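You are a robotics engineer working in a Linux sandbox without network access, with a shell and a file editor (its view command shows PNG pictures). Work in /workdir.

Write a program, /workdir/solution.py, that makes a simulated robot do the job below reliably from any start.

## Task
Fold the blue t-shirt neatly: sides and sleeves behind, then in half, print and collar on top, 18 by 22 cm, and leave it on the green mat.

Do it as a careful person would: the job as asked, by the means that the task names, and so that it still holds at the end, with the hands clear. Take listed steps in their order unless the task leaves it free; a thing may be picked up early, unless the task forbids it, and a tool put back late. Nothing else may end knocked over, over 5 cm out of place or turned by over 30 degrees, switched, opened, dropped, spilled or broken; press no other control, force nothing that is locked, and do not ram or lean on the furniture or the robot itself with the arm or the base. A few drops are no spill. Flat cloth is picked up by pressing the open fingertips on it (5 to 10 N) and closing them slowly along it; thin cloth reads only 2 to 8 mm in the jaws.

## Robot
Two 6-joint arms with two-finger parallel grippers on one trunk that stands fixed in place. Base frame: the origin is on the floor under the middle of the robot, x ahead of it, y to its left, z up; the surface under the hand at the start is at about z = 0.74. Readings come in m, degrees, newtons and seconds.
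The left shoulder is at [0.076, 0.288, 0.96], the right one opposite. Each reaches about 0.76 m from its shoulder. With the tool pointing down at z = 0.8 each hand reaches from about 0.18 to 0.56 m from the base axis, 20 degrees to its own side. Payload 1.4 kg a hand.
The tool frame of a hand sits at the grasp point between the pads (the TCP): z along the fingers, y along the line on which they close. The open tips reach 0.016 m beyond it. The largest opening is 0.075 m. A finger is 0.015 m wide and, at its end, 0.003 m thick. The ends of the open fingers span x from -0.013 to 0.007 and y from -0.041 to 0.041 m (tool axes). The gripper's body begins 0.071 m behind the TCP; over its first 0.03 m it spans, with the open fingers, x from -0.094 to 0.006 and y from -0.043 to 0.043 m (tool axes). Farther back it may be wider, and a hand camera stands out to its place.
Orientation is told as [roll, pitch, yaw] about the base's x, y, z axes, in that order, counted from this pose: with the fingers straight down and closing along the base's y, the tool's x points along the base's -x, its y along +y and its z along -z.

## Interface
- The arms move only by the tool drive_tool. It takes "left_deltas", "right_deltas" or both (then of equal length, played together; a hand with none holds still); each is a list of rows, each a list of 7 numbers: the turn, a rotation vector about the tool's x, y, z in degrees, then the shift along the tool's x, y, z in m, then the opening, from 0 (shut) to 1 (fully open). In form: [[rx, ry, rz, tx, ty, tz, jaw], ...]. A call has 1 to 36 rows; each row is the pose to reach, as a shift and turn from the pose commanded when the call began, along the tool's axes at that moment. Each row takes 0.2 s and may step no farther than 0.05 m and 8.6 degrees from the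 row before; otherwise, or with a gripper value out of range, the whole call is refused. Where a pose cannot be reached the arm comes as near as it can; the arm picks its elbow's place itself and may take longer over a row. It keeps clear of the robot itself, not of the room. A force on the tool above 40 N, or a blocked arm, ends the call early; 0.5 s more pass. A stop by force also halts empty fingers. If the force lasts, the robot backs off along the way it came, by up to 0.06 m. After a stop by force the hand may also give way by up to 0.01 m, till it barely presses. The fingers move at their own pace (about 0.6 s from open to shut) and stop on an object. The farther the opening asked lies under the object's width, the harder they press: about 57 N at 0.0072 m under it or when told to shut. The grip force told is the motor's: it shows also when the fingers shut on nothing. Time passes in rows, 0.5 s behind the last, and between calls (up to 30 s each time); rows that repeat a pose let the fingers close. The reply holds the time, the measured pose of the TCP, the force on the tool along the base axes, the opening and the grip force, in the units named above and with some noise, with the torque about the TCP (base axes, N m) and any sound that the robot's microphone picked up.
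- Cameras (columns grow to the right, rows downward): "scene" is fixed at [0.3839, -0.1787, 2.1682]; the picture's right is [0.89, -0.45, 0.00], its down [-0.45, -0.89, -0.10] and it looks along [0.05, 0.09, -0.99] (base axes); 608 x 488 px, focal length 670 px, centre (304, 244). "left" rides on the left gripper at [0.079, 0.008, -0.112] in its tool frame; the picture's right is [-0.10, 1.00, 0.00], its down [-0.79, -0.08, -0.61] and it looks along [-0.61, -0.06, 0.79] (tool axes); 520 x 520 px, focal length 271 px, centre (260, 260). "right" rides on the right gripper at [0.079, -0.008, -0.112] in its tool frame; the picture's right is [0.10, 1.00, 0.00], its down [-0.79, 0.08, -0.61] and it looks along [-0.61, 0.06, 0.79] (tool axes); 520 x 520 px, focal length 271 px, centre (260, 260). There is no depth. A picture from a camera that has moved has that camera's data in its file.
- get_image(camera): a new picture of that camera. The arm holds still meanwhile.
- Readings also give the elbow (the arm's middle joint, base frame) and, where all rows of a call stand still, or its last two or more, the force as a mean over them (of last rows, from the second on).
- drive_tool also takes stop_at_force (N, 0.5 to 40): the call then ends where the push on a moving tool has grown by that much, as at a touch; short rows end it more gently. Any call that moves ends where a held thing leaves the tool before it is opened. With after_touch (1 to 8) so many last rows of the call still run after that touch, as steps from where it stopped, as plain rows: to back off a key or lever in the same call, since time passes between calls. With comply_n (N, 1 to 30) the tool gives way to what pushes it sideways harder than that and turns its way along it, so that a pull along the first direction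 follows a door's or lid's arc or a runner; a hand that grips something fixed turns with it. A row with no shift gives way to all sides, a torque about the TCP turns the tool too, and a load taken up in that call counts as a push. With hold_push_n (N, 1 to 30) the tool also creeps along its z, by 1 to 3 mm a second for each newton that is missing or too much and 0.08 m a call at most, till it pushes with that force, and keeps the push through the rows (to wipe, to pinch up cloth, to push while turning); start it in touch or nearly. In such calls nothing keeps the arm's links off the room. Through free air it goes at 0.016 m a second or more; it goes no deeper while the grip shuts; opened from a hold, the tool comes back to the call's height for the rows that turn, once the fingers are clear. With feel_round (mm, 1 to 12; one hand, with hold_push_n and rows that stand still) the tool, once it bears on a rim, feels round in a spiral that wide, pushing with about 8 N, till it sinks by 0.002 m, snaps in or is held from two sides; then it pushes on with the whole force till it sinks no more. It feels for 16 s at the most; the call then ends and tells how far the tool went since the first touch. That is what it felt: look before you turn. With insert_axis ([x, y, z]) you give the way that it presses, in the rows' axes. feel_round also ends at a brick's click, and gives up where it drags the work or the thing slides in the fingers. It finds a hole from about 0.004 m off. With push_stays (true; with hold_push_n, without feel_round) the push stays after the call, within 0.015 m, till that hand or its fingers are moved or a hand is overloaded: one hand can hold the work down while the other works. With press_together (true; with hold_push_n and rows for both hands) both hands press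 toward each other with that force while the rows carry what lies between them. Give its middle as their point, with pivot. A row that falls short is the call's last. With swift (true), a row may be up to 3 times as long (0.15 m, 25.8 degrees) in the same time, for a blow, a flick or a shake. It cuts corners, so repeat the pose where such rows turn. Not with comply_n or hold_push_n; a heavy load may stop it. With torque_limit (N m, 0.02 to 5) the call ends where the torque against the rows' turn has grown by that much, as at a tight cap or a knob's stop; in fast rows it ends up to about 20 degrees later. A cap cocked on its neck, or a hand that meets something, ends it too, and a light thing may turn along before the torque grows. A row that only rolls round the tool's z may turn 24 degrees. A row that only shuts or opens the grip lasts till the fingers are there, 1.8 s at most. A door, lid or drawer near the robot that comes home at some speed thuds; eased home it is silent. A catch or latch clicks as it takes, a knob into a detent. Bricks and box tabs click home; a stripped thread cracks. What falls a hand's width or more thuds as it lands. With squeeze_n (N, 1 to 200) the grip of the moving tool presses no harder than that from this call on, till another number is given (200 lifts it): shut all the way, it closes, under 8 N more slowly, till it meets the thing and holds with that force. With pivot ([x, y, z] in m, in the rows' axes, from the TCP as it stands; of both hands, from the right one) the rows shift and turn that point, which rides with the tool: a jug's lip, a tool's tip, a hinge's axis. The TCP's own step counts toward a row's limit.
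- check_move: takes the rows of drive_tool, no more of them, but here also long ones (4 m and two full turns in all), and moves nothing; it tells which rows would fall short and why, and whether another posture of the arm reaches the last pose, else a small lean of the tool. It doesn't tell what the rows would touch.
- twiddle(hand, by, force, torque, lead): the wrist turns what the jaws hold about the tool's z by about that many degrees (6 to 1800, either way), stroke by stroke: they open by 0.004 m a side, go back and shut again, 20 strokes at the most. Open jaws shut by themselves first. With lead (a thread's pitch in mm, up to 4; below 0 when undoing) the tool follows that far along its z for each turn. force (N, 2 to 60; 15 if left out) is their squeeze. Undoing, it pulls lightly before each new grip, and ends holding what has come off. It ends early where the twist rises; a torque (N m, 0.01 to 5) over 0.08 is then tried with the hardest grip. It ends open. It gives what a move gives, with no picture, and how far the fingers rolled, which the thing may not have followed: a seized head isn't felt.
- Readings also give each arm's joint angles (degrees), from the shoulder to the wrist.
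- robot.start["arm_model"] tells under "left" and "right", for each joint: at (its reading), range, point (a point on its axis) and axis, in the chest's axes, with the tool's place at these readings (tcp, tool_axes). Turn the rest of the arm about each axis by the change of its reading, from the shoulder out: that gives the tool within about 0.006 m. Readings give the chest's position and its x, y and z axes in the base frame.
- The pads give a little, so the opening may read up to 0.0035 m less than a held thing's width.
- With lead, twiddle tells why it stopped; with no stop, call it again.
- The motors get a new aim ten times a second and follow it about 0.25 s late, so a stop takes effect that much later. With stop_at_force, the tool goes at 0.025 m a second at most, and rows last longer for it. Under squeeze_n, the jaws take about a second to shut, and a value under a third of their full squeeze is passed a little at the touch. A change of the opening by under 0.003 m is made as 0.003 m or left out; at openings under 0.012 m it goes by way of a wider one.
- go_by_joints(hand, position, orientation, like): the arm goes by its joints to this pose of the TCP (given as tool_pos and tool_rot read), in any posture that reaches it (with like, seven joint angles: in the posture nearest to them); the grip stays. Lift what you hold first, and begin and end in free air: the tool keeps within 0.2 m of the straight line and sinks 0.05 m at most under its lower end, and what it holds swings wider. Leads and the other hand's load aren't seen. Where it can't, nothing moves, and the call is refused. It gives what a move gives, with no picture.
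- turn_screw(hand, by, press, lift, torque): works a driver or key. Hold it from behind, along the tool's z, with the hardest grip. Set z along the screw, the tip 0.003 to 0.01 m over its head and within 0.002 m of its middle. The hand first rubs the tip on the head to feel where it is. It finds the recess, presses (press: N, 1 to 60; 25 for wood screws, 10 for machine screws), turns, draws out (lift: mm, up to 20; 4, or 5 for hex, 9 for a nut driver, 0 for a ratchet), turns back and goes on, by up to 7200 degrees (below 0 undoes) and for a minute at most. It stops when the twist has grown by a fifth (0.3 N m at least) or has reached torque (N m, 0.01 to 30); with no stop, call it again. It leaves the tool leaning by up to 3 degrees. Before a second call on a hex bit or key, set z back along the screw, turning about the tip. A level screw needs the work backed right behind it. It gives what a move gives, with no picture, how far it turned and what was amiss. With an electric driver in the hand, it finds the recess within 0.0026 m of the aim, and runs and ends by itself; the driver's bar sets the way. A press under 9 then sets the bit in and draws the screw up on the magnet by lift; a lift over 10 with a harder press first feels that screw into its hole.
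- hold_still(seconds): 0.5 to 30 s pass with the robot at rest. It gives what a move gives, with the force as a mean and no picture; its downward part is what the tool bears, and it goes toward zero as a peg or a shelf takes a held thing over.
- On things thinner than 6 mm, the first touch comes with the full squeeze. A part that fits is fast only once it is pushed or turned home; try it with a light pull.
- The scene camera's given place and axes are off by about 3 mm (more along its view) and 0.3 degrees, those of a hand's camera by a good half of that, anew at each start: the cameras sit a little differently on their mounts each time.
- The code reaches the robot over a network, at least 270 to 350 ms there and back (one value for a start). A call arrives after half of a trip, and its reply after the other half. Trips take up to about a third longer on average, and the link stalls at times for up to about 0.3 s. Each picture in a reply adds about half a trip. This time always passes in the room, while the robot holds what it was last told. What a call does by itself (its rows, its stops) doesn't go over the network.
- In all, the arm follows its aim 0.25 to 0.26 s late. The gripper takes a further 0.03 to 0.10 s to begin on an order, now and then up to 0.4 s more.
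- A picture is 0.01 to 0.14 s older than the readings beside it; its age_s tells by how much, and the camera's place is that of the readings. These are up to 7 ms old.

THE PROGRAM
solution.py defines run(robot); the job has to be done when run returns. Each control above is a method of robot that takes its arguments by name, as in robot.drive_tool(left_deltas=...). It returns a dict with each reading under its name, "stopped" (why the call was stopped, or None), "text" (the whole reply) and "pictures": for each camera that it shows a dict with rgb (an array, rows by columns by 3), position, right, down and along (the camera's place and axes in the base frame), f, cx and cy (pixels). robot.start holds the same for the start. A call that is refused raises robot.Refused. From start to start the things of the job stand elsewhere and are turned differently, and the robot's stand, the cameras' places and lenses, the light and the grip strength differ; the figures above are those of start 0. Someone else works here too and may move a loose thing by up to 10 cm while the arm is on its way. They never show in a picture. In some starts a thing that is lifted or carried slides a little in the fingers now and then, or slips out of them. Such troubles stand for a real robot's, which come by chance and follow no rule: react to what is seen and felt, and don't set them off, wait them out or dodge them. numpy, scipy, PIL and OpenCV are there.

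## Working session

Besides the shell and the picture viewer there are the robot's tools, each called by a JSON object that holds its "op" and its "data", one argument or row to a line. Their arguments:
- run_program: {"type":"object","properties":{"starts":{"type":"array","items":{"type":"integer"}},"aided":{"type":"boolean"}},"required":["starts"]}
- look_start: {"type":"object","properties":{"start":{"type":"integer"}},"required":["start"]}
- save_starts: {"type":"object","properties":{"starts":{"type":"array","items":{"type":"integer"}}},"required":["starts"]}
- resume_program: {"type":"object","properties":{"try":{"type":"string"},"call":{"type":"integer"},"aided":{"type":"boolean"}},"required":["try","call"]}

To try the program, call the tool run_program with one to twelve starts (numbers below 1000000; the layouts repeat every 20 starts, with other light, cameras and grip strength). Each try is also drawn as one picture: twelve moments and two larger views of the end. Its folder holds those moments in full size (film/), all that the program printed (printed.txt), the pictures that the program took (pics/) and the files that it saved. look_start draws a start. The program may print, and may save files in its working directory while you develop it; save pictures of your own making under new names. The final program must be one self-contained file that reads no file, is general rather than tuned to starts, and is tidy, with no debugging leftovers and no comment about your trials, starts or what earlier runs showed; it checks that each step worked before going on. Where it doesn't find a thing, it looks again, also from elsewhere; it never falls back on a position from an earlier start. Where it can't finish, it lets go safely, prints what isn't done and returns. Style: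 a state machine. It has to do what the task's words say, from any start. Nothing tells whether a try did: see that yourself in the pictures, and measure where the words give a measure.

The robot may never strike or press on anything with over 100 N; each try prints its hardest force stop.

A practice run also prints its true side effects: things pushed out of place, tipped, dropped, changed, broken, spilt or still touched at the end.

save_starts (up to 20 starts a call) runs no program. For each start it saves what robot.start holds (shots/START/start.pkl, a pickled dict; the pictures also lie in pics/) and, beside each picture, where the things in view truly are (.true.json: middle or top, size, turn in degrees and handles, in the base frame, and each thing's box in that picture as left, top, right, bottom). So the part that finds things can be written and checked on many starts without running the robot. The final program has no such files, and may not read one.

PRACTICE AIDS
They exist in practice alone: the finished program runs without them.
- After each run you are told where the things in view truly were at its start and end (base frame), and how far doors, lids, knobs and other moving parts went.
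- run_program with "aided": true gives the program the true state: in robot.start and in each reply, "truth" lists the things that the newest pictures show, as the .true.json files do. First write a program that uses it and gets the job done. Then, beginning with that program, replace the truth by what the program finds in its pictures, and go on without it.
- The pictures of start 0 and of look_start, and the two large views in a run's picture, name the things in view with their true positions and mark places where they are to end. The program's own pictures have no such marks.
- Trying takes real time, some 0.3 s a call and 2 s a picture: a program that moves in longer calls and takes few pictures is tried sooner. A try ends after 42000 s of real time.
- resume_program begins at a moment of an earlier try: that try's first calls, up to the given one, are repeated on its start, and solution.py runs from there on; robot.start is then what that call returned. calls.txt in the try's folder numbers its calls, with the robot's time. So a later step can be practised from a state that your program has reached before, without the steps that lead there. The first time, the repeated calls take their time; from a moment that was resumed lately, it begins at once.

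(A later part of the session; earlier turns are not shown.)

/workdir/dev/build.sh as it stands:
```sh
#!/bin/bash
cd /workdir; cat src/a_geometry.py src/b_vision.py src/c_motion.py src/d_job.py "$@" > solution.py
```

```bash
cd /workdir && cat src/c_motion.py
```

```text
# ---------------------------------------------------------------- moving

# A pose is an array: the fingertips' x, y, z, the hand's yaw, the way the fingers lean
# (degrees toward x and toward y) and the gap between them.
XY, Z, YAW, LEAN, GAP = slice(0, 2), 2, 3, slice(4, 6), 6
DOWN = np.diag([-1.0, 1.0, -1.0])
TIP = np.array([-0.003, 0, 0.016])
OPENING = 0.075
HOVER_Z, TRAVEL_Z = 0.778, 0.83
LINK_RADIUS, WRIST_LEVER = 0.05, 0.18
CREEP_N = 7                     # a held push creeps about as far as the arm gives under this force
# Balls (tool x, y, z, radius) round camera, gripper and wrist, to keep off the robot's front.
HULL = np.array([(0.079, 0, -0.112, 0.02), (-0.094, 0.043, -0.085, 0.006),
                 (-0.094, -0.043, -0.085, 0.006), (0, 0, -0.09, 0.051), (0, 0, -0.19, 0.051)])
FRONT_X, FRONT_Y = 0.167, 0.45
FINGER = np.array([(x, y, z) for back, wide, z in ((-0.013, 0.003, 0.016), (-0.06, 0.029, -0.058),
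                                                   (-0.06, 0.029, -0.072))
                   for x in (back, 0.007) for y in (0, wide)])
PALM = np.array(list(itertools.product((0.009, -0.05), (-0.05, 0.05), (-0.065, -0.14))))


def pose(place, z, yaw, lean=(0, 0), gap=0.0):
    return np.array([*place, z, yaw, *lean, gap], float)


def changed(old, part, value):
    new = old.copy()
    new[part] = value
    return new


def shifted(old, across, up=0):
    return old + np.r_[across, up, 0, 0, 0, 0]


def leaning(lean):
    return Rotation.from_rotvec([lean[1], -lean[0], 0], degrees=True).as_matrix()


def orientation(of):
    return leaning(of[LEAN]) @ Rotation.from_euler("z", of[YAW], degrees=True).as_matrix() @ DOWN


def overhang(of):
    """How far the lowest corner of the fingertips lies under their middle."""
    return abs(orientation(of)[2, :2]) @ [0.01, of[GAP] / 2]


def choose(options, room):
    """Of each hand's possible lists of poses, the earliest that keep the arms `room` apart."""
    balls = [[np.array([hand.balls(p) for p in poses]) for poses in lists]
             for hand, lists in options.items()]
    for picks in sorted(itertools.product(*map(range, map(len, balls))), key=sum):
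        if len(picks) == 2:
            one, other = balls[0][picks[0]][:, :, None], balls[1][picks[1]][:, None]
            apart = np.linalg.norm(one[..., :3] - other[..., :3], axis=-1)
            if (apart - one[..., 3] - other[..., 3]).min() < room:
                continue
        return {hand: lists[pick] for (hand, lists), pick in zip(options.items(), picks)}
    return None


class Hand:
    """One arm: its geometry, what it reads, and what it was last told."""

    def __init__(self, name, start):
        self.name, self.side = name, 1 if name == "left" else -1
        self.wrist_error, self.shortfalls = np.zeros(3), 0
        model, chest = start["arm_model"][name], np.array(start["chest position"])
        points, axes = np.array(model["point"]) + chest, np.array(model["axis"], float)
        tool = np.array(model["tool_axes"]).T
        wrist = points[6] + axes[6] * ((points[5] - points[6]) @ axes[6])
        self.base = points[0][:2]
        self.wrist = tool.T @ (wrist - model["tcp"] - chest)
        out = unit(wrist[:2] - self.base)
        chain = np.array([((p[:2] - self.base) @ out, p[2]) for p in (*points[[1, 3, 4]], wrist)])
        links = np.diff(chain, axis=0)
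        self.shoulder, self.lengths = chain[0], np.hypot(*links.T)
        slopes = np.array([bearing(link) for link in links])
        pitch, roll = self._pitch_and_roll(out, tool)
        self.last_link = slopes[2] - pitch
        self.roll_sign = np.sign(axes[6] @ tool[:, 2])
        self.zeros = np.array(model["at"])[[3, 4, 6]] - [*-np.diff(slopes), self.roll_sign * roll]
        self.read(start)
        self.take_over()

    @staticmethod
    def _pitch_and_roll(out, tool):
        pitch = bearing((tool[:2, 2] @ out, tool[2, 2]))
        cosine, sine = heading(pitch)
        across = np.r_[-sine * out, cosine]
        return pitch, bearing((-tool[:, 0] @ across, tool[:, 1] @ across))

    def wrist_axes(self, tcp, tool):
        out = unit((tcp + tool @ self.wrist)[:2] - self.base)
        sideways = np.array([-out[1], out[0], 0])
        return np.array([sideways, unit(np.cross(sideways, tool[:, 2])), tool[:, 2]])

    def error(self, tcp, tool):
        """The turn and the shift from the hand as it is read to the hand as it truly lies."""
        turn = self.wrist_error @ self.wrist_axes(tcp, tool)
        return (Rotation.from_rotvec(turn).as_matrix(),
                WRIST_LEVER * np.cross(turn, tool[:, 2] - DOWN[:, 2]))

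    def read(self, reply):
        self.tcp = np.array(reply[self.name + "_tool_pos"])
        self.tool = Rotation.from_euler("xyz", reply[self.name + "_tool_rot"],
                                        degrees=True).as_matrix() @ DOWN
        self.gap = reply[self.name + "_finger_gap"]
        self.force = np.array(reply[self.name + "_contact_force"])

    @property
    def measured(self):
        turn, shift = self.error(self.tcp, self.tool)
        tool = turn @ self.tool
        fingers = tool[:, 2]
        lean = heading(bearing(fingers)) * np.degrees(np.arccos(np.clip(-fingers[2], -1, 1)))
        tip = self.tcp + shift + tool @ TIP
        yaw = self.unwound(bearing((leaning(lean).T @ tool @ DOWN)[:, 0]), tip[:2])
        return pose(tip[:2], tip[2], yaw, lean, self.gap)

    def take_over(self, gap=None):
        """Go on from where the hand is, as the robot does after a call that ended early."""
        self.command = self.tcp, self.tool
        self.aim = changed(self.measured, GAP, self.gap if gap is None else gap)

    def find_creep(self):
        """A held push shifts the command along the fingers; the risen hand tells how far."""
        fingers = self.tool[:, 2]
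        shift = fingers * (self.measured[Z] + 0.005 - self.aim[Z]) / fingers[2]
        self.aim = shifted(self.aim, shift[XY], shift[Z])
        self.command = self.command[0] + shift, self.command[1]

    def unwound(self, yaw, place):
        outward = bearing(place - self.base)
        return outward + wrap(yaw - outward)

    def as_command(self, target):
        tool = orientation(target)
        tcp = target[:3] - tool @ TIP
        turn, shift = self.error(tcp, tool)
        return tcp - shift, turn.T @ tool

    def row(self, aim, tcp, tool):
        """A row of drive_tool that leads from the present command to another."""
        here, axes = self.command
        return [*Rotation.from_matrix(axes.T @ tool).as_rotvec(degrees=True).tolist(),
                *(axes.T @ (tcp - here)).tolist(), float(np.clip(aim[GAP] / OPENING, 0, 1))]

    def _solve(self, target):
        """The angles of elbow, wrist bend and wrist roll for a pose, and points along the arm."""
        tcp, tool = self.as_command(target)
        wrist = tcp + tool @ self.wrist
        outward = wrist[:2] - self.base
        pitch, roll = self._pitch_and_roll(unit(outward), tool)
        upper, fore, last = self.lengths
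        wrist = np.array([np.hypot(*outward), wrist[2]])
        span = wrist - self.shoulder - last * heading(pitch + self.last_link)
        cosine = (span @ span - upper ** 2 - fore ** 2) / (2 * upper * fore)
        bend = np.degrees(np.arccos(np.clip(cosine, -1, 1)))
        slope = bearing(span) + bearing([upper, 0] + fore * heading(bend))
        angles = [bend, slope - bend - pitch - self.last_link, self.roll_sign * roll]
        chain = np.vstack([self.shoulder + np.linspace(upper * heading(slope), span, 7),
                           wrist + 0.06 * heading(pitch + 90)])
        points = np.c_[self.base + chain[:, :1] * unit(outward), chain[:, 1]]
        return wrap(self.zeros + angles), points

    def joints(self, target):
        return self._solve(target)[0]

    def balls(self, target):
        """Balls (x, y, z, radius) round forearm, wrist and hand at a pose."""
        arm = self._solve(target)[1]
        hull = target[:3] + (HULL[:, :3] - TIP) @ orientation(target).T
        return np.vstack([np.c_[arm, [LINK_RADIUS] * len(arm)], np.c_[hull, HULL[:, 3]]])

    def reaches(self, target, margin=0):
        elbow, bend, roll = self.joints(target)
        return elbow > 32 + 2 * margin and abs(bend) < 85 - margin and abs(roll) < 115 - margin

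    def intrusion(self, target, margin=0.0):
        """How far the hand, as the robot reads it, would stand into the robot's front."""
        tcp, tool = self.as_command(target)
        (x, y, _), radius = (tcp + HULL[:, :3] @ tool.T).T, HULL[:, 3] + margin
        return np.max((FRONT_X + radius - x) * (abs(y) - radius < FRONT_Y), initial=0)

    def eased(self, target):
        """The pose, leant, turned and shifted outward as far as the arm needs for it."""
        target = target.copy()
        for _ in range(60):
            if self.reaches(target):
                target[0] += self.intrusion(target)
                return target
            outward = target[XY] - self.base
            if abs(self.joints(target)[2]) >= 115:
                target[YAW] -= np.sign(target[YAW] - bearing(outward))
            else:
                target[LEAN] += unit(outward)
        raise Trouble("a place is out of reach")

    def give(self, place):
        """How far the soft arm gives, in m for each N that it presses down there."""
        return 0.011 * np.sum((place - self.base) ** 2)

    def trail(self, place, way):
        """How far pressed fingertips that slide that way stay outward of their aim."""
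        outward = unit(place - self.base)
        return 0.024 * (1 - outward @ way / (np.linalg.norm(way) + 0.001)) * outward

    def can_press(self, target):
        """Whether the arm can press at a pose; each time it has fallen short, it asks more room."""
        deepest, caution = TABLE_Z - 7 * self.give(target[XY]), 1 + self.shortfalls
        return (abs(target[YAW] - bearing(target[XY] - self.base)) < 150
                and target[0] > 0.215 and not self.intrusion(target, 0.01 * caution)
                and all(self.reaches(changed(target, Z, z), 3 * caution)
                        for z in (deepest, HOVER_Z)))

    def postures(self, places, yaws, turns, leans, gap, tilt=(0, 0)):
        """The ways to press at places, both fingertips level but for `tilt`; most upright first."""
        ways = {}
        for turn in turns:
            along = np.asarray(yaws, float) + turn
            along += self.unwound(along[0], places[0]) - along[0]
            poses = [{lean: pose(place, CLOTH_Z, yaw, lean * heading(yaw) + tilt, gap)
                      for lean in leans} for place, yaw in zip(places, along)]
            usable = [[lean for lean in leans if self.can_press(at[lean])] for at in poses]
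            for wish in leans if all(usable) else ():
                picks = tuple(min(here, key=lambda lean: abs(lean - wish)) for here in usable)
                ways[picks, turn] = [at[lean] for at, lean in zip(poses, picks)]
        return [ways[key] for key in sorted(ways, key=lambda key: np.square(key[0]).sum())]


class Arms:
    """Both arms, moved together through poses."""

    def __init__(self, robot):
        self.robot = robot
        self.left, self.right = self.hands = [Hand(name, robot.start) for name in ("left", "right")]

    def move(self, paths, step=0.045, settle=0, **options):
        """Take hands through their lists of poses, in rows no longer than `step`."""
        hands = list(paths)
        rows, last = [], np.array([hand.aim for hand in hands])
        for waypoint in zip(*paths.values()):
            goal = np.array([hand.eased(target) for hand, target in zip(hands, waypoint)])
            way = goal - last
            count = max(1, int(np.ceil(max(np.linalg.norm(way[:, :3], axis=1).max() / step,
                                           np.linalg.norm(way[:, 3:6], axis=1).max() / 7.5))))
            for k in range(1, count + 1):
                rows.append([hand.eased(p) for hand, p in zip(hands, last + way * k / count)])
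            last = goal
        self._play(hands, rows + rows[-1:] * settle, options)

    @staticmethod
    def _commands(hands, rows):
        """The rows as (aims, commands), split where a step would be too long for the robot."""
        steps = [([hand.aim for hand in hands], [hand.command for hand in hands])]
        for row in rows:
            ways = [(a, b[0] - a[0], Rotation.from_matrix(a[1].T @ b[1]).as_rotvec())
                    for a, b in zip(steps[-1][1], map(Hand.as_command, hands, row))]
            count = 1 + int(max(max(np.linalg.norm(shift) / 0.049, np.linalg.norm(turn) / 0.148)
                                for _, shift, turn in ways))
            for t in np.arange(1, count + 1) / count:
                commands = [(tcp + t * shift, tool @ Rotation.from_rotvec(t * turn).as_matrix())
                            for (tcp, tool), shift, turn in ways]
                steps.append((row, commands))
        return steps[1:]

    def _play(self, hands, rows, options):
        steps, shortfall = self._commands(hands, rows), 0
        while steps:
            batch = steps[:36]
            reply = self.robot.drive_tool(**options, **{
                hand.name + "_deltas": [hand.row(aims[k], *commands[k]) for aims, commands in batch]
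                for k, hand in enumerate(hands)})
            for hand in self.hands:
                hand.read(reply)
            short = re.search(r"row (\d+): [^;]*; short by ([\d.]+) m", reply["text"])
            if short:
                batch, shortfall = batch[:int(short[1])], shortfall + float(short[2])
            if reply["stopped"] or shortfall > 0.04:
                for hand in hands:
                    hand.take_over(0.0 if hand.aim[GAP] == 0 else None)
                    hand.shortfalls += f"{hand.name} hand out of reach" in reply["text"]
                reason = reply["stopped"] or "a hand could not reach its pose"
                raise (Slip if "left the tool" in reason else Trouble)(reason)
            for hand, aim, command in zip(hands, *batch[-1]):
                hand.aim, hand.command = aim, command
            steps = steps[len(batch):]

    def hover(self, targets):
        """Bring hands up, across, and down to just above their poses on the table."""
        self.move({hand: [changed(hand.aim, Z, max(hand.aim[Z], TRAVEL_Z)),
                          changed(target, Z, TRAVEL_Z), changed(target, Z, HOVER_Z)]
                   for hand, target in targets.items()}, settle=1)

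    def press(self, targets, push):
        """From hovering, ease the fingertips down and press them on the cloth with `push` N."""
        paths = {}
        for hand, target in targets.items():
            lag = changed(hand.aim - hand.measured, GAP, 0)
            lag[Z] += overhang(target)
            heights = 0.018, 0.01, 0.006, 0.002, -0.001, -0.6 * push * hand.give(target[XY])
            paths[hand] = [changed(target, Z, target[Z] + height) + lag for height in heights]
        self.move(paths, step=0.014)
        self.move({hand: [hand.aim] for hand in targets}, settle=4, hold_push_n=push)
        for hand in targets:
            hand.shortfalls = 0

    def wipe(self, paths, push):
        """Take pressing hands along their paths, and make up for what they trail behind."""
        aims = {}
        for hand, poses in paths.items():
            level = hand.aim[Z] + push * hand.give(hand.aim[XY])
            ways = np.gradient(np.array(poses)[:, XY], axis=0)
            aims[hand] = [shifted(changed(p, Z, level), -hand.trail(p[XY], way),
                                  -push * hand.give(p[XY])) for p, way in zip(poses, ways)]
        self.move(aims, step=0.013, settle=1, hold_push_n=push)
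        for _ in range(2):
            lags = {hand: poses[-1][XY] - hand.measured[XY] for hand, poses in paths.items()}
            if max(map(np.linalg.norm, lags.values())) < 0.008:
                break
            self.move({hand: [shifted(hand.aim, lag)] for hand, lag in lags.items()},
                      step=0.013, settle=1, hold_push_n=push)

    def shut(self, inward, push):
        """Close the pressed fingers slowly, so that the tip on the cloth stays where it is."""
        paths = {}
        for hand, way in inward.items():
            stretch = 0.6 * push * hand.give(hand.aim[XY]) * unit(hand.aim[XY] - hand.base)
            change = np.r_[0.35 * hand.aim[GAP] * way - stretch, -0.0015, 0, 0, 0, -hand.aim[GAP]]
            paths[hand] = [hand.aim + t * change for t in np.arange(1, 7) / 6]
        try:
            self.move(paths, settle=1, hold_push_n=push)
        except Slip:
            pressed = {hand: shifted(hand.aim, (0, 0), -push * hand.give(hand.aim[XY]))
                       for hand in paths}
            self.move({hand: [changed(aim, GAP, 0)] for hand, aim in pressed.items()}, settle=2)

    def release(self, hands, stroke=(0, 0)):
        """Open the fingers, stroke the cloth's end down the way it is to fall, and rise."""
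        self.move({hand: [changed(hand.aim, GAP, 0.03)] for hand in hands})
        self.move({hand: [shifted(hand.aim, stroke), shifted(hand.aim, stroke, 0.05)]
                   for hand in hands}, step=0.025)

    def rise(self, hands, height, push):
        """Stop pressing, and raise the fingertips by `height` from where they are."""
        paths = {}
        for hand in hands:
            fingers = hand.command[1][:, 2]
            crept = CREEP_N * hand.give(hand.aim[XY]) * fingers[XY] / -fingers[Z]
            here = changed(hand.aim, XY, hand.measured[XY] - crept)
            unloaded = hand.aim[Z] + push * hand.give(here[XY]) + 0.008
            paths[hand] = [changed(here, Z, unloaded), changed(here, Z, unloaded + height)]
        self.move(paths, step=0.02)
        for hand in hands:
            hand.find_creep()

    def park(self):
        """Swing both arms out of the scene camera's way."""
        paths = {hand: [changed(hand.aim, Z, max(hand.aim[Z], TRAVEL_Z)),
                        pose((0.30, 0.38 * hand.side), 0.93, 45 * hand.side, gap=0.04),
                        pose((0.20, 0.53 * hand.side), 0.96, 45 * hand.side, gap=0.04)]
                 for hand in self.hands}
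        paths = {hand: path for hand, path in paths.items()
                 if np.linalg.norm(hand.aim[:3] - path[-1][:3]) > 0.03}
        if paths:
            self.move(paths, step=0.048)
        for hand in paths:
            if np.linalg.norm(hand.aim[:3] - hand.measured[:3]) > 0.02:
                hand.take_over()

    def overlook(self):
        """Hold both hand cameras high over the table, and give their views."""
        self.move({hand: [pose((0.29, 0.22 * hand.side), 0.96, 0, gap=OPENING)]
                   for hand in self.hands}, settle=1)
        return [self.view(hand) for hand in self.hands]

    def scene(self):
        return View(self.robot.get_image(camera="scene")["pictures"]["scene"])

    def view(self, hand, picture=None):
        """A hand camera's picture, with the camera where it truly lies."""
        finger = FINGER + [0, hand.gap / 2, 0]
        view = View(picture or self.robot.get_image(camera=hand.name)["pictures"][hand.name],
                    [hand.tcp + part @ hand.tool.T for part in (finger, finger * [1, -1, 1], PALM)])
        turn, shift = hand.error(hand.tcp, hand.tool)
        view.position = hand.tcp + shift + turn @ (view.position - hand.tcp)
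        view.axes = view.axes @ turn.T
        return view

    def calibrate(self, hand, view, shirt, mat):
        """Learn how the wrist lies off its readings, from the outlines of shirt and mat."""
        axes = hand.wrist_axes(hand.tcp, hand.tool)
        edges = []
        for pixels, outline in ((view.blue_edge, shirt), (view.green_edge, mat)):
            points, depth = view.on_table(pixels)
            edges.append((pixels[(depth < 0.7) & (abs(distance_outside(points, outline)) < 0.15)],
                          outline))

        def misfit(x):
            turn = Rotation.from_rotvec(x[:3] @ axes).as_matrix()
            position = hand.tcp + x[3:] + turn @ (view.position - hand.tcp)
            parts = []
            for pixels, outline in edges:
                points, depth = view.on_table(pixels, CLOTH_Z, turn, position)
                parts.append(distance_outside(points, outline) / (0.0015 + 0.003 * depth))
            return np.concatenate(parts)

        x = robust_fit(misfit, np.array([0.06] * 3 + [0.01] * 3))
        fits = abs(misfit(x)) < 1.5
        if fits.sum() < 100 or fits.mean() < 0.7:
            return False
        hand.wrist_error += x[:3]
        hand.take_over()
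        return True
```

```bash
cd /workdir && cat src/d_job.py
```

```text
# ---------------------------------------------------------------- the job

# The shirt starts print down. Its sides are folded in on top, its collar is turned toward the
# robot, and its shoulders are carried over to the hem, which brings print and collar up.
NEAR, FAR = -1, 1
UNFOLDED = 0.3, 0.3
HALF_WIDTH = WIDTH / 2 - 0.005
FAR_BULGE = 0.002, 0.006        # the second side lies on the first, and creases wider than aimed
TOLERANCE = 0.025
PINCH_N, SLIDE_N = 6, 3
LEANS = [0] + [sign * lean for lean in range(6, 43, 6) for sign in (1, -1)]
PINCH_TURNS = 90, -90, 102, -78, 78, -102, 112, -68, 68, -112
SLIDE_TURNS = 90, -90, 0, 180, 45, -45, 135, -135, 22, -22, 68, -68, 112, -112
BESIDE = 0.013                  # the outer fingertip stands this far beside the cloth
DEEPER = 0, 0.004, 0.008        # so much farther in goes each new pinch after an empty one

# A stack of cloth: its height, the hand's tilt that sets one fingertip on it and the other on
# the table, and the least gap that the jaws read when they hold all of it.
Layers = collections.namedtuple("Layers", "height tilt least_gap")
SINGLE = Layers(0.003, 3.5, 0.001)
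SHOULDER = Layers(0.005, 4.5, 0.0018)
PACKAGE = Layers(0.008, 14, 0.0037)

# A side's two ends: where they are taken, how deep, and between which v they are looked for.
SLEEVE = (0.256, 0.337), 0.021, (0.27, 0.48)
HEM = (0.1655, 0.018), 0.023, (0.012, 0.05)

# The shoulders are taken this far from the sides and this deep, the jaws toed in by that angle.
# The hands lean apart to make room for each other, and leave some slack between them.
SHOULDER_INSET, SHOULDER_DEPTH, SHOULDER_TOE = 0.018, 0.033, 10
SHOULDER_LEANS, SHOULDER_SLACK = (28, 32, 36, 40), 0.008
# They rise this high, let go this high and this short of the hem, and stroke the collar down.
HALF_TOP, HALF_END, HALF_SHORT, HALF_STROKE = 0.12, 0.035, 0.035, 0.03
# The folded shirt is drawn by a side edge; its upper half is laid back for what it then slides.
PACKAGE_DEPTH, PACKAGE_LIFT, PACKAGE_SHEAR = 0.036, 0.028, 0.008

# A place on the cloth's edge, in the shirt's frame: the point, the way out of the cloth in
# degrees, how far in the inner fingertip goes, the outline, and how far off that may be in u, v.
Spot = collections.namedtuple("Spot", "edge outward depth outline layers doubt",
                              defaults=[SINGLE, (0.015, 0.015)])
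Grip = collections.namedtuple("Grip", "pose depth frame")


class State(enum.Enum):
    FIND = "find the shirt and the mat"
    LOOK = "see how the shirt lies"
    SQUARE = "slide the shirt to where its near side can be taken"
    FOLD_NEAR = "fold the near side and sleeve behind"
    DRAW_IN = "slide the shirt to where its far side can be taken"
    FOLD_FAR = "fold the far side and sleeve behind"
    TURN = "turn the collar toward the robot"
    FOLD_HALF = "fold the shirt in half"
    TO_MAT = "lay the folded shirt on the mat"
    CHECK = "check the folded shirt"
    DONE = "done"


def arc(start, end, top):
    """Poses from start to end, over an arc that rises to the height `top`."""
    poses = []
    for angle in np.linspace(0, np.pi, 15)[2:]:
        foot = start[Z] if angle < np.pi / 2 else end[Z]
        between = start + (end - start) * (1 - np.cos(angle)) / 2
        poses.append(changed(between, Z, foot + max(top - foot, 0) * np.sin(angle)))
    return poses


class Job:
    """The state machine. Every action ends in LOOK, which sees what it did and picks the next."""

    def __init__(self, robot):
        self.robot, self.arms = robot, Arms(robot)
        self.left, self.right = self.arms.hands
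        self.sight = self.shirt = self.mat = self.mat_corners = self.size = None
        self.outline = self.silhouette = SHIRT
        self.creases = {NEAR: UNFOLDED, FAR: UNFOLDED}
        self.side_in_work, self.halving, self.empty_pinches = None, False, 0
        self.to_do = [State.FOLD_NEAR, State.FOLD_FAR, State.FOLD_HALF, State.TO_MAT]

    def run(self):
        state, visits = State.FIND, collections.Counter()
        while state is not State.DONE:
            visits[state] += 1
            if visits[state] > (30 if state is State.LOOK else 6):
                self.give_up(state)
                return
            try:
                state = getattr(self, state.name.lower())()
            except (Trouble, self.robot.Refused) as trouble:
                print(f"While trying to {state.value}: {trouble}. Looking again.")
                self.let_go()
                state = State.LOOK if self.shirt else State.FIND

    # ------------------------------------------------------------ states

    def find(self):
        pictures = self.robot.start["pictures"]
        if self.sight is None and self.find_flat(Sight(View(pictures["scene"]))):
            views = [self.arms.view(hand, pictures[hand.name]) for hand in self.arms.hands]
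            unknown = self.calibrate(self.arms.hands, views)
        elif self.find_flat(self.survey()):
            unknown = self.arms.hands
        else:
            raise Trouble("no shirt lies spread out")
        if unknown:
            self.calibrate(unknown, self.arms.overlook())
        return State.LOOK

    def look(self):
        self.sight = self.survey()
        self.mat, self.mat_corners = self.sight.mat()
        box, size = box_round(self.sight.cloth, self.shirt.angle)
        if self.halving and size.max() < 1.5 * LENGTH:
            self.shirt, self.size, self.outline = box, size, rectangle(*size)
            on_mat = distance_outside(box.world(self.outline), self.mat_corners).max() < -0.002
            self.to_do = [] if on_mat else [State.TO_MAT]
            return State.CHECK if on_mat else State.TO_MAT
        self.fit_shirt()
        self.silhouette = self.shirt.local(self.sight.silhouette(self.shirt.world(self.outline)))
        loose = [fold for side, fold in ((NEAR, State.FOLD_NEAR), (FAR, State.FOLD_FAR))
                 if self.loose_ends(side)]
        self.to_do = loose + [State.FOLD_HALF, State.TO_MAT]
        if State.FOLD_NEAR in loose:
            return State.FOLD_NEAR if self.side_spots(NEAR) else State.SQUARE
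        if State.FOLD_FAR in loose:
            return State.FOLD_FAR if self.side_spots(FAR) else State.DRAW_IN
        return State.FOLD_HALF if self.shoulder_spots() else State.TURN

    def square(self):
        """Flat cloth buckles where it is pushed, so each hand goes on the side that leads."""
        angle, y = np.clip(self.shirt.angle, -10, 3), self.shirt.origin[1]
        sleeve = Frame((0, 0), angle).world(np.multiply(SLEEVE[0], (NEAR, 1)))
        origin = 0.245 - sleeve[0], np.clip(-0.08, y - 0.05, y + 0.05)
        goal = self.clear_of_mat(Frame(origin, angle), 0.04)
        top, hem = np.sign(self.shirt.local(goal.world([(0, 0.33), (0, 0.06)]))[:, 0])
        self.slide([((0.08 * top, 0.33), (0.01 * hem, 0.06)), ((0.05 * top, 0.33), (0, 0.045)),
                    ((0.05 * top, 0.33), (-0.06, 0.045))], goal)
        return State.LOOK

    def fold_near(self):
        self.fold_side(NEAR, (HALF_WIDTH, HALF_WIDTH))
        return State.LOOK

    def draw_in(self):
        goal = self.clear_of_mat(Frame((0.305, -0.08), 2), 0.035)
        self.slide([((-0.045, 0.36), (-0.045, 0.05))], goal, gap=0.03)
        return State.LOOK

    def fold_far(self):
        near = np.clip(self.creases[NEAR], HALF_WIDTH - 0.01, HALF_WIDTH + 0.012)
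        self.fold_side(FAR, 2 * HALF_WIDTH - near - FAR_BULGE)
        return State.LOOK

    def turn(self):
        goal = self.clear_of_mat(Frame((0.683, 0), 90), 0.015)
        low = np.clip(0.13 + 0.7 * goal.origin[1], 0.13, 0.17)
        self.slide([((0.02, 0.38), (-0.02, v)) for v in (low, 0.13, 0.17)], goal,
                   height=0.748, margin=0.015)
        return State.LOOK

    def fold_half(self):
        spots = self.shoulder_spots()
        arcs = self.half_arcs(spots, self.pinch(spots, SHOULDER_LEANS))
        self.halving = True
        if self.carry(arcs, short=2):
            self.arms.move({hand: [self.over_hem(hand, poses[-1])] for hand, poses in arcs.items()},
                           step=0.02, settle=1)
        self.arms.release(arcs, -HALF_STROKE * self.shirt.v)
        return State.LOOK

    def to_mat(self):
        """Draw the folded shirt by the edge that faces the mat, taken in line with its middle."""
        hand, quarters = self.right, round(wrap(self.shirt.angle - self.mat.angle) / 90)
        goal = Frame(self.mat.origin, self.mat.angle + 90 * quarters)
        across, along = self.shirt.local(goal.origin)
        side, in_line = np.sign(across), 0.06 * along / max(abs(across), 0.01)
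        edge = np.array([side * self.size[0] / 2, np.clip(in_line - 0.014, -0.04, 0.03)])
        spot = Spot(edge, 90 - 90 * side, PACKAGE_DEPTH, self.outline, PACKAGE, (0.015, 0.0005))
        grip = self.pinch({hand: spot})[hand]
        held = side * (HALF_WIDTH - 0.008), grip.frame.local(grip.pose[XY])[1]
        start = changed(grip.pose, Z, TABLE_Z + PACKAGE_LIFT)
        end = changed(start, XY, goal.world(held) + grip.frame.origin - self.shirt.origin)
        end[YAW] += wrap(goal.angle - self.shirt.angle)
        self.arms.move({hand: [start, end]}, step=0.015, settle=1)
        end[XY] += np.clip(end[XY] - hand.measured[XY], -0.03, 0.03)
        self.arms.move({hand: [changed(end, Z, TABLE_Z + 0.02)]}, step=0.01, settle=1)
        self.arms.release([hand])
        return State.LOOK

    def check(self):
        width, length = 100 * self.size
        print(f"The folded shirt lies on the mat and measures {width:.1f} by {length:.1f} cm.")
        if abs(self.size - (WIDTH, LENGTH)).max() > TOLERANCE:
            print("Not done: it is not of the size asked for.")
        if not self.sight.shows_print(self.shirt.world(self.outline)):
            print("Not done: its print does not show on top.")
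        return State.DONE

    def let_go(self):
        """Lower and release whatever the hands hold."""
        shut = [hand for hand in self.arms.hands if hand.aim[GAP] == 0]
        if shut:
            with contextlib.suppress(Trouble, self.robot.Refused):
                self.arms.move({hand: [changed(hand.aim, Z, min(hand.aim[Z], TABLE_Z + 0.04))]
                                for hand in shut}, step=0.02)
            with contextlib.suppress(Trouble, self.robot.Refused):
                self.arms.release(shut)

    def give_up(self, state):
        self.let_go()
        with contextlib.suppress(Trouble, self.robot.Refused):
            self.arms.park()
        print(f"Gave up trying to {state.value}.")
        print("Not done: " + "; ".join(step.value for step in self.to_do) + ".")

    # ------------------------------------------------------------ where things are

    def survey(self):
        """Look with the arms out of the way; failing that, also with the hands' cameras."""
        self.arms.park()
        scene = self.arms.scene()
        sight = Sight(scene)
        if not sight.shows_both:
            sight = Sight(scene, *self.arms.overlook())
        if not sight.shows_both:
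            raise Trouble("the shirt or the mat is not in sight")
        return sight

    def find_flat(self, sight):
        """Take the places of the spread shirt and the mat from a sight, if it shows them."""
        self.sight = sight
        if not sight.shows_both:
            return False
        _, frame, _ = sight.match(lambda: SHIRT, range(-180, 180, 5))
        covered = drawn(frame.world(SHIRT))
        if area(sight.blue & covered) < 0.35 * area(covered):
            return False
        self.shirt, (self.mat, self.mat_corners) = frame, sight.mat()
        return True

    def calibrate(self, hands, views):
        """Calibrate the hands' wrists; gives those whose views did not do for it."""
        return [hand for hand, view in zip(self.arms.hands, views) if hand in hands
                and not self.arms.calibrate(hand, view, self.shirt.world(SHIRT), self.mat_corners)]

    def fit_shirt(self):
        """Find the shirt anew, and with it the crease of the side that was last worked on."""
        side, angles = self.side_in_work, self.shirt.angle + np.arange(-30, 31, 5)
        if side is None:
            _, self.shirt, _ = self.sight.match(lambda: self.outline, angles)
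            return
        best = 0
        for guess in ((HALF_WIDTH, HALF_WIDTH), (HALF_WIDTH, 0.24), (0.2, 0.07), UNFOLDED):
            share, frame, more = self.sight.match(
                lambda *more: with_creases({**self.creases, side: np.add(guess, more)}),
                angles, (0.02, 0.02))
            if share >= best:
                best, self.shirt, crease = share, frame, np.add(guess, more)
            if share > 0.9:
                break
        self.creases[side], self.side_in_work = crease, None
        self.outline = with_creases(self.creases)

    def loose_ends(self, side):
        """A side's ends that still stick out: the left hand's sleeve, the right hand's hem."""
        (u, v), outward, ends = self.silhouette.T, 90 - 90 * side, {}
        for hand, (corner, depth, (low, high)) in ((self.left, SLEEVE), (self.right, HEM)):
            corner = np.multiply(corner, (side, 1))
            beyond = self.silhouette[(side * u > HALF_WIDTH + 0.035) & (low < v) & (v < high)]
            if distance_outside(corner[None], self.outline)[0] < 0.003:
                ends[hand] = Spot(corner, outward, depth, self.outline)
            elif len(beyond):
                farthest = beyond[np.argmax(side * beyond[:, 0])]
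                ends[hand] = Spot(farthest, outward, depth, self.silhouette)
        return ends

    def side_spots(self, side):
        """The loose ends of a side, each with a hand that reaches it."""
        ends = self.loose_ends(side)
        ways = [ends]
        if len(ends) == 1 or self.halving:
            ways += [{hand: spot} for spot in ends.values() for hand in self.arms.hands]
        return next((spots for spots in ways if self.plan_pinch(spots)), None)

    def shoulder_spots(self):
        """The two shoulders, if the hands can take them and carry them to the hem."""
        (u, v), spots = self.silhouette.T, {}
        if abs(wrap(self.shirt.angle - 90)) > 12 or v.max() < 0.38:
            return None
        for hand in self.arms.hands:
            corner = np.max(hand.side * u[v > 0.37])
            end = v[hand.side * u > corner - 0.013].max()
            edge = np.array([hand.side * (corner - SHOULDER_INSET), np.clip(end, 0.41, 0.432)])
            spots[hand] = Spot(edge, 90 - hand.side * SHOULDER_TOE, SHOULDER_DEPTH,
                               self.silhouette, SHOULDER)
        plan = self.plan_pinch(spots, SHOULDER_LEANS)
        if not plan:
            return None
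        arcs = self.half_arcs(spots, {hand: Grip(target, SHOULDER_DEPTH, self.shirt)
                                      for hand, target in plan.items()})
        leans = [np.hypot(*hand.eased(poses[-1])[LEAN]) for hand, poses in arcs.items()]
        return spots if max(leans) < 52 else None

    def half_arcs(self, spots, grips):
        """The ways of the hands that hold the shoulders, over to the hem."""
        u, v = self.silhouette.T
        hem = u[v < v.min() + 0.06]
        middle = (hem.min() + hem.max()) / 2
        middle -= PACKAGE_SHEAR * np.sign(self.shirt.local(self.mat.origin)[0])
        apart = spots[self.left].edge[0] - spots[self.right].edge[0] - SHOULDER_SLACK
        arcs = {}
        for hand, grip in grips.items():
            place = self.shirt.world((middle + hand.side * apart / 2, grip.depth + HALF_SHORT))
            end = changed(changed(grip.pose, XY, place), Z, TABLE_Z + HALF_END)
            arcs[hand] = arc(changed(grip.pose, Z, TABLE_Z + 0.015), end, TABLE_Z + HALF_TOP)
        return arcs

    def over_hem(self, hand, end):
        """The end of a hand's arc, shifted to where its camera now sees the hem's corner."""
        corner = Spot(np.array([hand.side * HALF_WIDTH, 0]), -90, 0, self.silhouette, SHOULDER)
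        shift = self.relocate(hand, self.shirt, corner).origin - self.shirt.origin
        return shifted(end, shift + hand.aim[XY] - hand.measured[XY])

    def clear_of_mat(self, frame, margin):
        """The frame, shifted to the left as far as the shirt needs to keep off the mat's rim."""
        overlap = self.mat_corners[:, 1].max() + margin - frame.world(self.outline)[:, 1].min()
        return Frame(frame.origin + (0, max(overlap, 0)), frame.angle)

    def arrive(self, targets):
        """Hover over the targets, and make sure that nothing was moved meanwhile."""
        self.arms.hover(targets)
        if self.sight.has_moved(self.arms.scene()):
            raise Trouble("the shirt or the mat has been moved")

    def relocate(self, hand, frame, spot):
        """The shirt's frame as a hand's own camera sees it round a spot."""
        view = self.arms.view(hand)
        points = frame.local(view.on_table(view.blue_edge, TABLE_Z + spot.layers.height)[0])
        points = points[np.linalg.norm(points - spot.edge, axis=1) < 0.09]
        if len(points) < 15:
            return frame
        shift = shift_onto(points, spot.outline, np.array(spot.doubt))
        return Frame(frame.world(shift), frame.angle)

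    # ------------------------------------------------------------ handling cloth

    def plan_pinch(self, spots, apart=None):
        """Poses with one fingertip on the cloth and one beside it; `apart` gives leans apart."""
        options = {}
        for hand, spot in spots.items():
            angle, gap = self.shirt.angle + spot.outward, spot.depth + BESIDE
            place = self.shirt.world(spot.edge) + heading(angle) * (gap / 2 - spot.depth)
            turns, leans = ([90 * hand.side], apart) if apart else (PINCH_TURNS, LEANS)
            options[hand] = hand.postures([place], [angle], turns, leans, gap,
                                          -spot.layers.tilt * heading(angle))
        plan = choose(options, 0.02)
        return plan and {hand: poses[0] for hand, poses in plan.items()}

    def pinch(self, spots, apart=None):
        """Take the cloth at its spots. While one hand holds on, an empty one tries again."""
        grips = {}
        for deeper in DEEPER[min(self.empty_pinches, len(DEEPER) - 1):]:
            aimed = {hand: spot._replace(depth=spot.depth + deeper) for hand, spot in spots.items()}
            plan = self.plan_pinch(aimed, apart)
            if not plan:
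                self.empty_pinches = 0
                raise Trouble("the cloth's edge is out of reach")
            targets = {hand: target for hand, target in plan.items() if hand not in grips}
            (self.arms.hover if grips else self.arrive)(targets)
            grips.update(self.take(targets, aimed))
            empty = [hand for hand in spots if hand.gap < spots[hand].layers.least_gap]
            if not empty:
                self.empty_pinches = 0
                return grips
            self.arms.release(empty)
            grips = {hand: grip for hand, grip in grips.items() if hand not in empty}
            if not grips:
                break
        self.empty_pinches += 1
        raise Trouble("the fingers did not get hold of the cloth")

    def take(self, targets, spots):
        """From hovering, press the fingertips down astride the cloth's edge, shut them and rise."""
        frames = {hand: self.relocate(hand, self.shirt, spots[hand]) for hand in targets}
        targets = {hand: shifted(target, frames[hand].origin - self.shirt.origin, -0.002)
                   for hand, target in targets.items()}
        self.arms.press(targets, PINCH_N)
        depths, inward = {}, {}
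        for hand in targets:
            spot = spots[hand]
            inward[hand] = -heading(self.shirt.angle + spot.outward)
            edge = self.relocate(hand, frames[hand], spot).world(spot.edge)
            depth = (hand.measured[XY] - edge) @ inward[hand] + hand.gap / 2
            depths[hand] = np.clip(depth, spot.depth - 0.007, spot.depth + 0.007)
        self.arms.shut(inward, PINCH_N)
        grips = {hand: Grip(changed(changed(target, XY, hand.measured[XY]), GAP, 0), depths[hand],
                            frames[hand]) for hand, target in targets.items()}
        self.arms.rise(targets, 0.008, PINCH_N)
        return grips

    def carry(self, arcs, short=0):
        """Carry held cloth along its arcs, but for `short` last poses; tells whether it held.

        After a slip the hands go on to the end if they are past the top, or else back."""
        try:
            self.arms.move({hand: poses[:len(poses) - short] for hand, poses in arcs.items()},
                           step=0.027, settle=1)
            return True
        except Slip:
            print("The cloth slipped out of a hand.")
        hand, poses = max(arcs.items(), key=lambda item: np.ptp(item[1], axis=0)[XY].max())
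        at = int(np.argmin([np.linalg.norm(p[:3] - hand.measured[:3]) for p in poses]))
        rest = slice(at, None) if at > len(poses) / 2 else slice(at, None, -1)
        self.arms.move({hand: poses[rest] for hand, poses in arcs.items()}, step=0.027, settle=1)
        return False

    def fold_side(self, side, crease):
        """Fold a side in along a line that runs at u = `crease`, at the hem and the shoulder."""
        spots, arcs = self.side_spots(side), {}
        grips = self.pinch(spots)
        self.side_in_work, outward = side, side * self.shirt.u
        for hand, grip in grips.items():
            u, v = spots[hand].edge
            flap = side * u - grip.depth - np.interp(v, (0, SIDE_LENGTH), crease)
            start = changed(grip.pose, Z, TABLE_Z + 0.006)
            end = pose(start[XY] - outward * (1.67 * flap + 0.021), TABLE_Z + 0.031, start[YAW],
                       10 * outward)
            arcs[hand] = arc(start, end, start[Z] + 0.85 * flap)
        self.carry(arcs)
        self.arms.release(arcs)

    def plan_slide(self, contacts, goal, margin, gap):
        """Each hand's poses on the way of the shirt to a goal, or None."""
        middle = np.mean(contacts, 0)
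        frames = [self.shirt] + [self.clear_of_mat(self.shirt.toward(goal, share, middle), margin)
                                 for share in np.arange(1, 7) / 6]
        angles = [frame.angle for frame in frames]
        return choose({hand: hand.postures([frame.world(contact) for frame in frames], angles,
                                           SLIDE_TURNS, LEANS, gap)
                       for hand, contact in zip(self.arms.hands, contacts)}, 0.03)

    def slide(self, contacts, goal, height=0.744, margin=0.01, gap=0.05):
        """Slide the shirt toward a goal under both hands, on the first contacts that serve."""
        for share, pair in itertools.product((1, 0.6, 0.3), contacts):
            stop = self.shirt.toward(goal, share, np.mean(pair, 0))
            plan = self.plan_slide(pair, stop, margin, gap)
            if plan:
                break
        else:
            raise Trouble("the hands cannot reach along the way")
        starts = {hand: changed(poses[0], Z, height) for hand, poses in plan.items()}
        self.arrive(starts)
        self.arms.press(starts, SLIDE_N)
        self.arms.wipe(plan, SLIDE_N)
        self.shirt = stop
        self.arms.rise(plan, 0.05, SLIDE_N)


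def run(robot):
    Job(robot).run()
```

```bash
cd /workdir && diff -r src /tmp/src_020 && echo same; dev/build.sh && python -m py_compile solution.py && (python -m pyflakes solution.py 2>/dev/null || true) && grep -n -i -E "open\(|pickle|truth|log\.txt|debug|imwrite|save|trial" solution.py; wc -l solution.py; awk 'length>100' solution.py | wc -l; cp solution.py /tmp/solution_clean_021.py; cat dev/common.py; ls runs | tail -30
```

```text
same
1190 solution.py
0
import numpy as np, cv2, pickle, json
from scipy.spatial.transform import Rotation as Rot
def load(i):
    d=pickle.load(open(f'/workdir/shots/{i}/start.pkl','rb'))
    t=json.load(open(f'/workdir/shots/{i}/pics/000_scene.true.json'))
    return d,{x['name']:x for x in t['things']}
def project(pic,P):
    d=np.asarray(P)-np.asarray(pic['position'])
    z=d@np.asarray(pic['along'])
    return np.stack([pic['cx']+pic['f']*(d@np.asarray(pic['right']))/z, pic['cy']+pic['f']*(d@np.asarray(pic['down']))/z],-1),z
def topdown(pic,x0=0.05,x1=0.95,y0=-0.65,y1=0.75,res=0.0015,z=0.742):
    # up = +x, left = +y
    xs=np.arange(x1,x0,-res); ys=np.arange(y1,y0,-res)
    X,Y=np.meshgrid(xs,ys,indexing='ij')
    uv,zz=project(pic,np.stack([X,Y,np.full_like(X,z)],-1))
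    uv[zz<=0.01]=-10
    return cv2.remap(pic['rgb'],(uv[...,0]-0.5).astype(np.float32),(uv[...,1]-0.5).astype(np.float32),cv2.INTER_CUBIC)
def loadpic(path):
    p=json.load(open(path.replace('.png','.json')))
    p['rgb']=cv2.imread(path)[...,::-1].copy()
    return p
018_start173
018_start174
018_start175
018_start177
018_start179
018_start185
019_start202
019_start205
019_start208
019_start210
019_start212
019_start213
019_start214
019_start215
019_start216
019_start217
019_start218
019_start219
020_start220
020_start221
020_start222
020_start223
020_start224
020_start225
020_start226
020_start227
020_start231
020_start233
020_start235
020_start237
```

{"op": "run_program", "data": {
  "starts": [240,241,242,243,244,245,246,247,248,249,250,251],
  "aided": false
}}

```text
start 240: the program ran to its end; ended at 193 s after 84 calls; force stops 0; side effects: none; picture: runs/021_start240/film.png
truly, at the start (base frame, m): green mat top [0.55, -0.302, 0.743], turned -90.0 degrees; blue t-shirt middle [0.493, 0.213, 0.742], its own corners (two of the hem, then the upper outer ends) [[0.593, -0.054, 0.742], [0.271, 0.033, 0.742], [0.279, 0.39, 0.743], [0.766, 0.257, 0.743]], the middle of its top edge [0.546, 0.408, 0.742], 100% lying open
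truly, at the end (base frame, m): green mat top [0.55, -0.302, 0.743], turned -90.0 degrees; blue t-shirt middle [0.557, -0.29, 0.755], its own corners (two of the hem, then the upper outer ends) [[0.653, -0.282, 0.752], [0.656, -0.32, 0.753], [0.579, -0.234, 0.758], [0.564, -0.326, 0.751]], the middle of its top edge [0.661, -0.304, 0.751], 26% lying open
The folded shirt lies on the mat and measures 19.6 by 21.4 cm.

start 241: the program ran to its end; ended at 179 s after 82 calls; force stops 0; side effects: none; picture: runs/021_start241/film.png
truly, at the start (base frame, m): green mat top [0.55, -0.302, 0.743], turned -90.0 degrees; blue t-shirt middle [0.503, 0.225, 0.742], its own corners (two of the hem, then the upper outer ends) [[0.676, -0.002, 0.742], [0.343, -0.011, 0.742], [0.247, 0.333, 0.743], [0.752, 0.347, 0.743]], the middle of its top edge [0.497, 0.428, 0.742], 100% lying open
truly, at the end (base frame, m): green mat top [0.55, -0.302, 0.743], turned -90.0 degrees; blue t-shirt middle [0.555, -0.294, 0.756], its own corners (two of the hem, then the upper outer ends) [[0.655, -0.278, 0.759], [0.653, -0.312, 0.755], [0.568, -0.229, 0.758], [0.581, -0.347, 0.753]], the middle of its top edge [0.66, -0.307, 0.757], 25% lying open
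The folded shirt lies on the mat and measures 18.0 by 21.2 cm.

start 242: the program ran to its end; ended at 229 s after 94 calls; force stops 0; side effects: none; picture: runs/021_start242/film.png
truly, at the start (base frame, m): green mat top [0.5, -0.202, 0.743], turned -90.0 degrees; blue t-shirt middle [0.424, 0.281, 0.742], its own corners (two of the hem, then the upper outer ends) [[0.556, 0.028, 0.742], [0.226, 0.076, 0.742], [0.191, 0.431, 0.743], [0.69, 0.359, 0.743]], the middle of its top edge [0.453, 0.482, 0.742], 100% lying open
truly, at the end (base frame, m): green mat top [0.5, -0.202, 0.743], turned -90.0 degrees; blue t-shirt middle [0.5, -0.219, 0.756], its own corners (two of the hem, then the upper outer ends) [[0.598, -0.209, 0.752], [0.614, -0.228, 0.758], [0.498, -0.144, 0.766], [0.507, -0.249, 0.752]], the middle of its top edge [0.6, -0.206, 0.754], 25% lying open
The folded shirt lies on the mat and measures 18.2 by 21.3 cm.

start 243: the program ran to its end; ended at 187 s after 84 calls; force stops 0; side effects: none; picture: runs/021_start243/film.png
truly, at the start (base frame, m): green mat top [0.55, -0.252, 0.743], turned -90.0 degrees; blue t-shirt middle [0.49, 0.208, 0.742], its own corners (two of the hem, then the upper outer ends) [[0.586, -0.061, 0.742], [0.266, 0.031, 0.742], [0.279, 0.387, 0.743], [0.764, 0.249, 0.743]], the middle of its top edge [0.545, 0.403, 0.742], 100% lying open
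truly, at the end (base frame, m): green mat top [0.55, -0.252, 0.743], turned -90.0 degrees; blue t-shirt middle [0.555, -0.25, 0.755], its own corners (two of the hem, then the upper outer ends) [[0.665, -0.231, 0.754], [0.666, -0.272, 0.754], [0.563, -0.176, 0.759], [0.564, -0.307, 0.751]], the middle of its top edge [0.655, -0.248, 0.749], 26% lying open
The folded shirt lies on the mat and measures 18.3 by 21.6 cm.

start 244: the program ran to its end; ended at 188 s after 82 calls; force stops 0; side effects: none; picture: runs/021_start244/film.png
truly, at the start (base frame, m): green mat top [0.55, -0.302, 0.743], turned -90.0 degrees; blue t-shirt middle [0.471, 0.142, 0.742], its own corners (two of the hem, then the upper outer ends) [[0.603, -0.111, 0.742], [0.273, -0.064, 0.742], [0.237, 0.291, 0.743], [0.737, 0.22, 0.743]], the middle of its top edge [0.499, 0.343, 0.742], 100% lying open
truly, at the end (base frame, m): green mat top [0.55, -0.302, 0.743], turned -90.0 degrees; blue t-shirt middle [0.557, -0.302, 0.755], its own corners (two of the hem, then the upper outer ends) [[0.654, -0.292, 0.756], [0.657, -0.328, 0.754], [0.578, -0.235, 0.764], [0.586, -0.359, 0.752]], the middle of its top edge [0.66, -0.312, 0.751], 25% lying open
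The folded shirt lies on the mat and measures 17.9 by 21.7 cm.

start 245: the program ran to its end; ended at 212 s after 94 calls; force stops 0; side effects: none; picture: runs/021_start245/film.png
truly, at the start (base frame, m): green mat top [0.5, -0.202, 0.743], turned -90.0 degrees; blue t-shirt middle [0.447, 0.318, 0.742], its own corners (two of the hem, then the upper outer ends) [[0.653, 0.121, 0.742], [0.326, 0.06, 0.742], [0.178, 0.384, 0.743], [0.674, 0.477, 0.743]], the middle of its top edge [0.41, 0.517, 0.742], 100% lying open
truly, at the end (base frame, m): green mat top [0.5, -0.202, 0.743], turned -90.0 degrees; blue t-shirt middle [0.507, -0.185, 0.755], its own corners (two of the hem, then the upper outer ends) [[0.614, -0.17, 0.755], [0.616, -0.231, 0.761], [0.523, -0.116, 0.758], [0.513, -0.24, 0.753]], the middle of its top edge [0.601, -0.194, 0.749], 26% lying open
The folded shirt lies on the mat and measures 19.1 by 21.6 cm.

start 246: the program ran to its end; ended at 189 s after 84 calls; force stops 0; side effects: none; picture: runs/021_start246/film.png
truly, at the start (base frame, m): green mat top [0.55, -0.202, 0.743], turned -90.0 degrees; blue t-shirt middle [0.479, 0.271, 0.742], its own corners (two of the hem, then the upper outer ends) [[0.618, 0.022, 0.742], [0.287, 0.06, 0.742], [0.241, 0.414, 0.743], [0.743, 0.356, 0.743]], the middle of its top edge [0.502, 0.473, 0.742], 100% lying open
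truly, at the end (base frame, m): green mat top [0.55, -0.202, 0.743], turned -90.0 degrees; blue t-shirt middle [0.559, -0.205, 0.757], its own corners (two of the hem, then the upper outer ends) [[0.649, -0.204, 0.758], [0.663, -0.226, 0.755], [0.566, -0.134, 0.762], [0.592, -0.257, 0.753]], the middle of its top edge [0.666, -0.206, 0.755], 23% lying open
The folded shirt lies on the mat and measures 17.6 by 21.4 cm.

start 247: the program ran to its end; ended at 212 s after 93 calls; force stops 0; side effects: none; picture: runs/021_start247/film.png
truly, at the start (base frame, m): green mat top [0.55, -0.302, 0.743], turned -90.0 degrees; blue t-shirt middle [0.487, 0.184, 0.742], its own corners (two of the hem, then the upper outer ends) [[0.685, -0.022, 0.742], [0.355, -0.069, 0.742], [0.221, 0.262, 0.743], [0.721, 0.333, 0.743]], the middle of its top edge [0.459, 0.385, 0.742], 100% lying open
truly, at the end (base frame, m): green mat top [0.55, -0.302, 0.743], turned -90.0 degrees; blue t-shirt middle [0.545, -0.288, 0.755], its own corners (two of the hem, then the upper outer ends) [[0.664, -0.275, 0.756], [0.66, -0.31, 0.757], [0.548, -0.218, 0.758], [0.555, -0.34, 0.752]], the middle of its top edge [0.638, -0.289, 0.749], 25% lying open
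The folded shirt lies on the mat and measures 18.6 by 22.0 cm.

start 248: the program ran to its end; ended at 186 s after 84 calls; force stops 0; side effects: none; picture: runs/021_start248/film.png
truly, at the start (base frame, m): green mat top [0.55, -0.202, 0.743], turned -90.0 degrees; blue t-shirt middle [0.511, 0.318, 0.742], its own corners (two of the hem, then the upper outer ends) [[0.605, 0.049, 0.742], [0.285, 0.143, 0.742], [0.301, 0.5, 0.743], [0.785, 0.356, 0.743]], the middle of its top edge [0.568, 0.512, 0.742], 100% lying open
truly, at the end (base frame, m): green mat top [0.55, -0.202, 0.743], turned -90.0 degrees; blue t-shirt middle [0.558, -0.2, 0.755], its own corners (two of the hem, then the upper outer ends) [[0.651, -0.198, 0.753], [0.653, -0.215, 0.753], [0.569, -0.129, 0.769], [0.598, -0.257, 0.753]], the middle of its top edge [0.665, -0.205, 0.751], 25% lying open
The folded shirt lies on the mat and measures 17.2 by 21.8 cm.

start 249: the program ran to its end; ended at 190 s after 82 calls; force stops 0; side effects: none; picture: runs/021_start249/film.png
truly, at the start (base frame, m): green mat top [0.55, -0.302, 0.743], turned -90.0 degrees; blue t-shirt middle [0.48, 0.168, 0.742], its own corners (two of the hem, then the upper outer ends) [[0.63, -0.075, 0.742], [0.298, -0.051, 0.742], [0.237, 0.301, 0.743], [0.74, 0.264, 0.743]], the middle of its top edge [0.495, 0.37, 0.742], 100% lying open
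truly, at the end (base frame, m): green mat top [0.55, -0.302, 0.743], turned -90.0 degrees; blue t-shirt middle [0.558, -0.289, 0.756], its own corners (two of the hem, then the upper outer ends) [[0.665, -0.266, 0.754], [0.661, -0.308, 0.753], [0.569, -0.218, 0.763], [0.592, -0.35, 0.754]], the middle of its top edge [0.659, -0.292, 0.752], 24% lying open
The folded shirt lies on the mat and measures 18.4 by 21.3 cm.

start 250: the program ran to its end; ended at 190 s after 85 calls; force stops 0; side effects: none; picture: runs/021_start250/film.png
truly, at the start (base frame, m): green mat top [0.55, -0.202, 0.743], turned -90.0 degrees; blue t-shirt middle [0.484, 0.288, 0.742], its own corners (two of the hem, then the upper outer ends) [[0.677, 0.078, 0.742], [0.346, 0.038, 0.742], [0.22, 0.372, 0.743], [0.721, 0.432, 0.743]], the middle of its top edge [0.46, 0.489, 0.742], 100% lying open
truly, at the end (base frame, m): green mat top [0.55, -0.202, 0.743], turned -90.0 degrees; blue t-shirt middle [0.561, -0.194, 0.755], its own corners (two of the hem, then the upper outer ends) [[0.658, -0.213, 0.755], [0.672, -0.224, 0.754], [0.565, -0.134, 0.758], [0.58, -0.249, 0.753]], the middle of its top edge [0.66, -0.212, 0.758], 25% lying open
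The folded shirt lies on the mat and measures 18.1 by 21.6 cm.

start 251: the program ran to its end; ended at 193 s after 84 calls; force stops 0; side effects: none; picture: runs/021_start251/film.png
truly, at the start (base frame, m): green mat top [0.55, -0.302, 0.743], turned -90.0 degrees; blue t-shirt middle [0.519, 0.19, 0.742], its own corners (two of the hem, then the upper outer ends) [[0.719, -0.014, 0.742], [0.39, -0.064, 0.742], [0.252, 0.265, 0.743], [0.751, 0.342, 0.743]], the middle of its top edge [0.488, 0.39, 0.742], 100% lying open
truly, at the end (base frame, m): green mat top [0.55, -0.302, 0.743], turned -90.0 degrees; blue t-shirt middle [0.551, -0.29, 0.756], its own corners (two of the hem, then the upper outer ends) [[0.662, -0.289, 0.755], [0.658, -0.325, 0.753], [0.559, -0.222, 0.76], [0.574, -0.343, 0.753]], the middle of its top edge [0.646, -0.293, 0.753], 27% lying open
The folded shirt lies on the mat and measures 19.4 by 21.6 cm.
```

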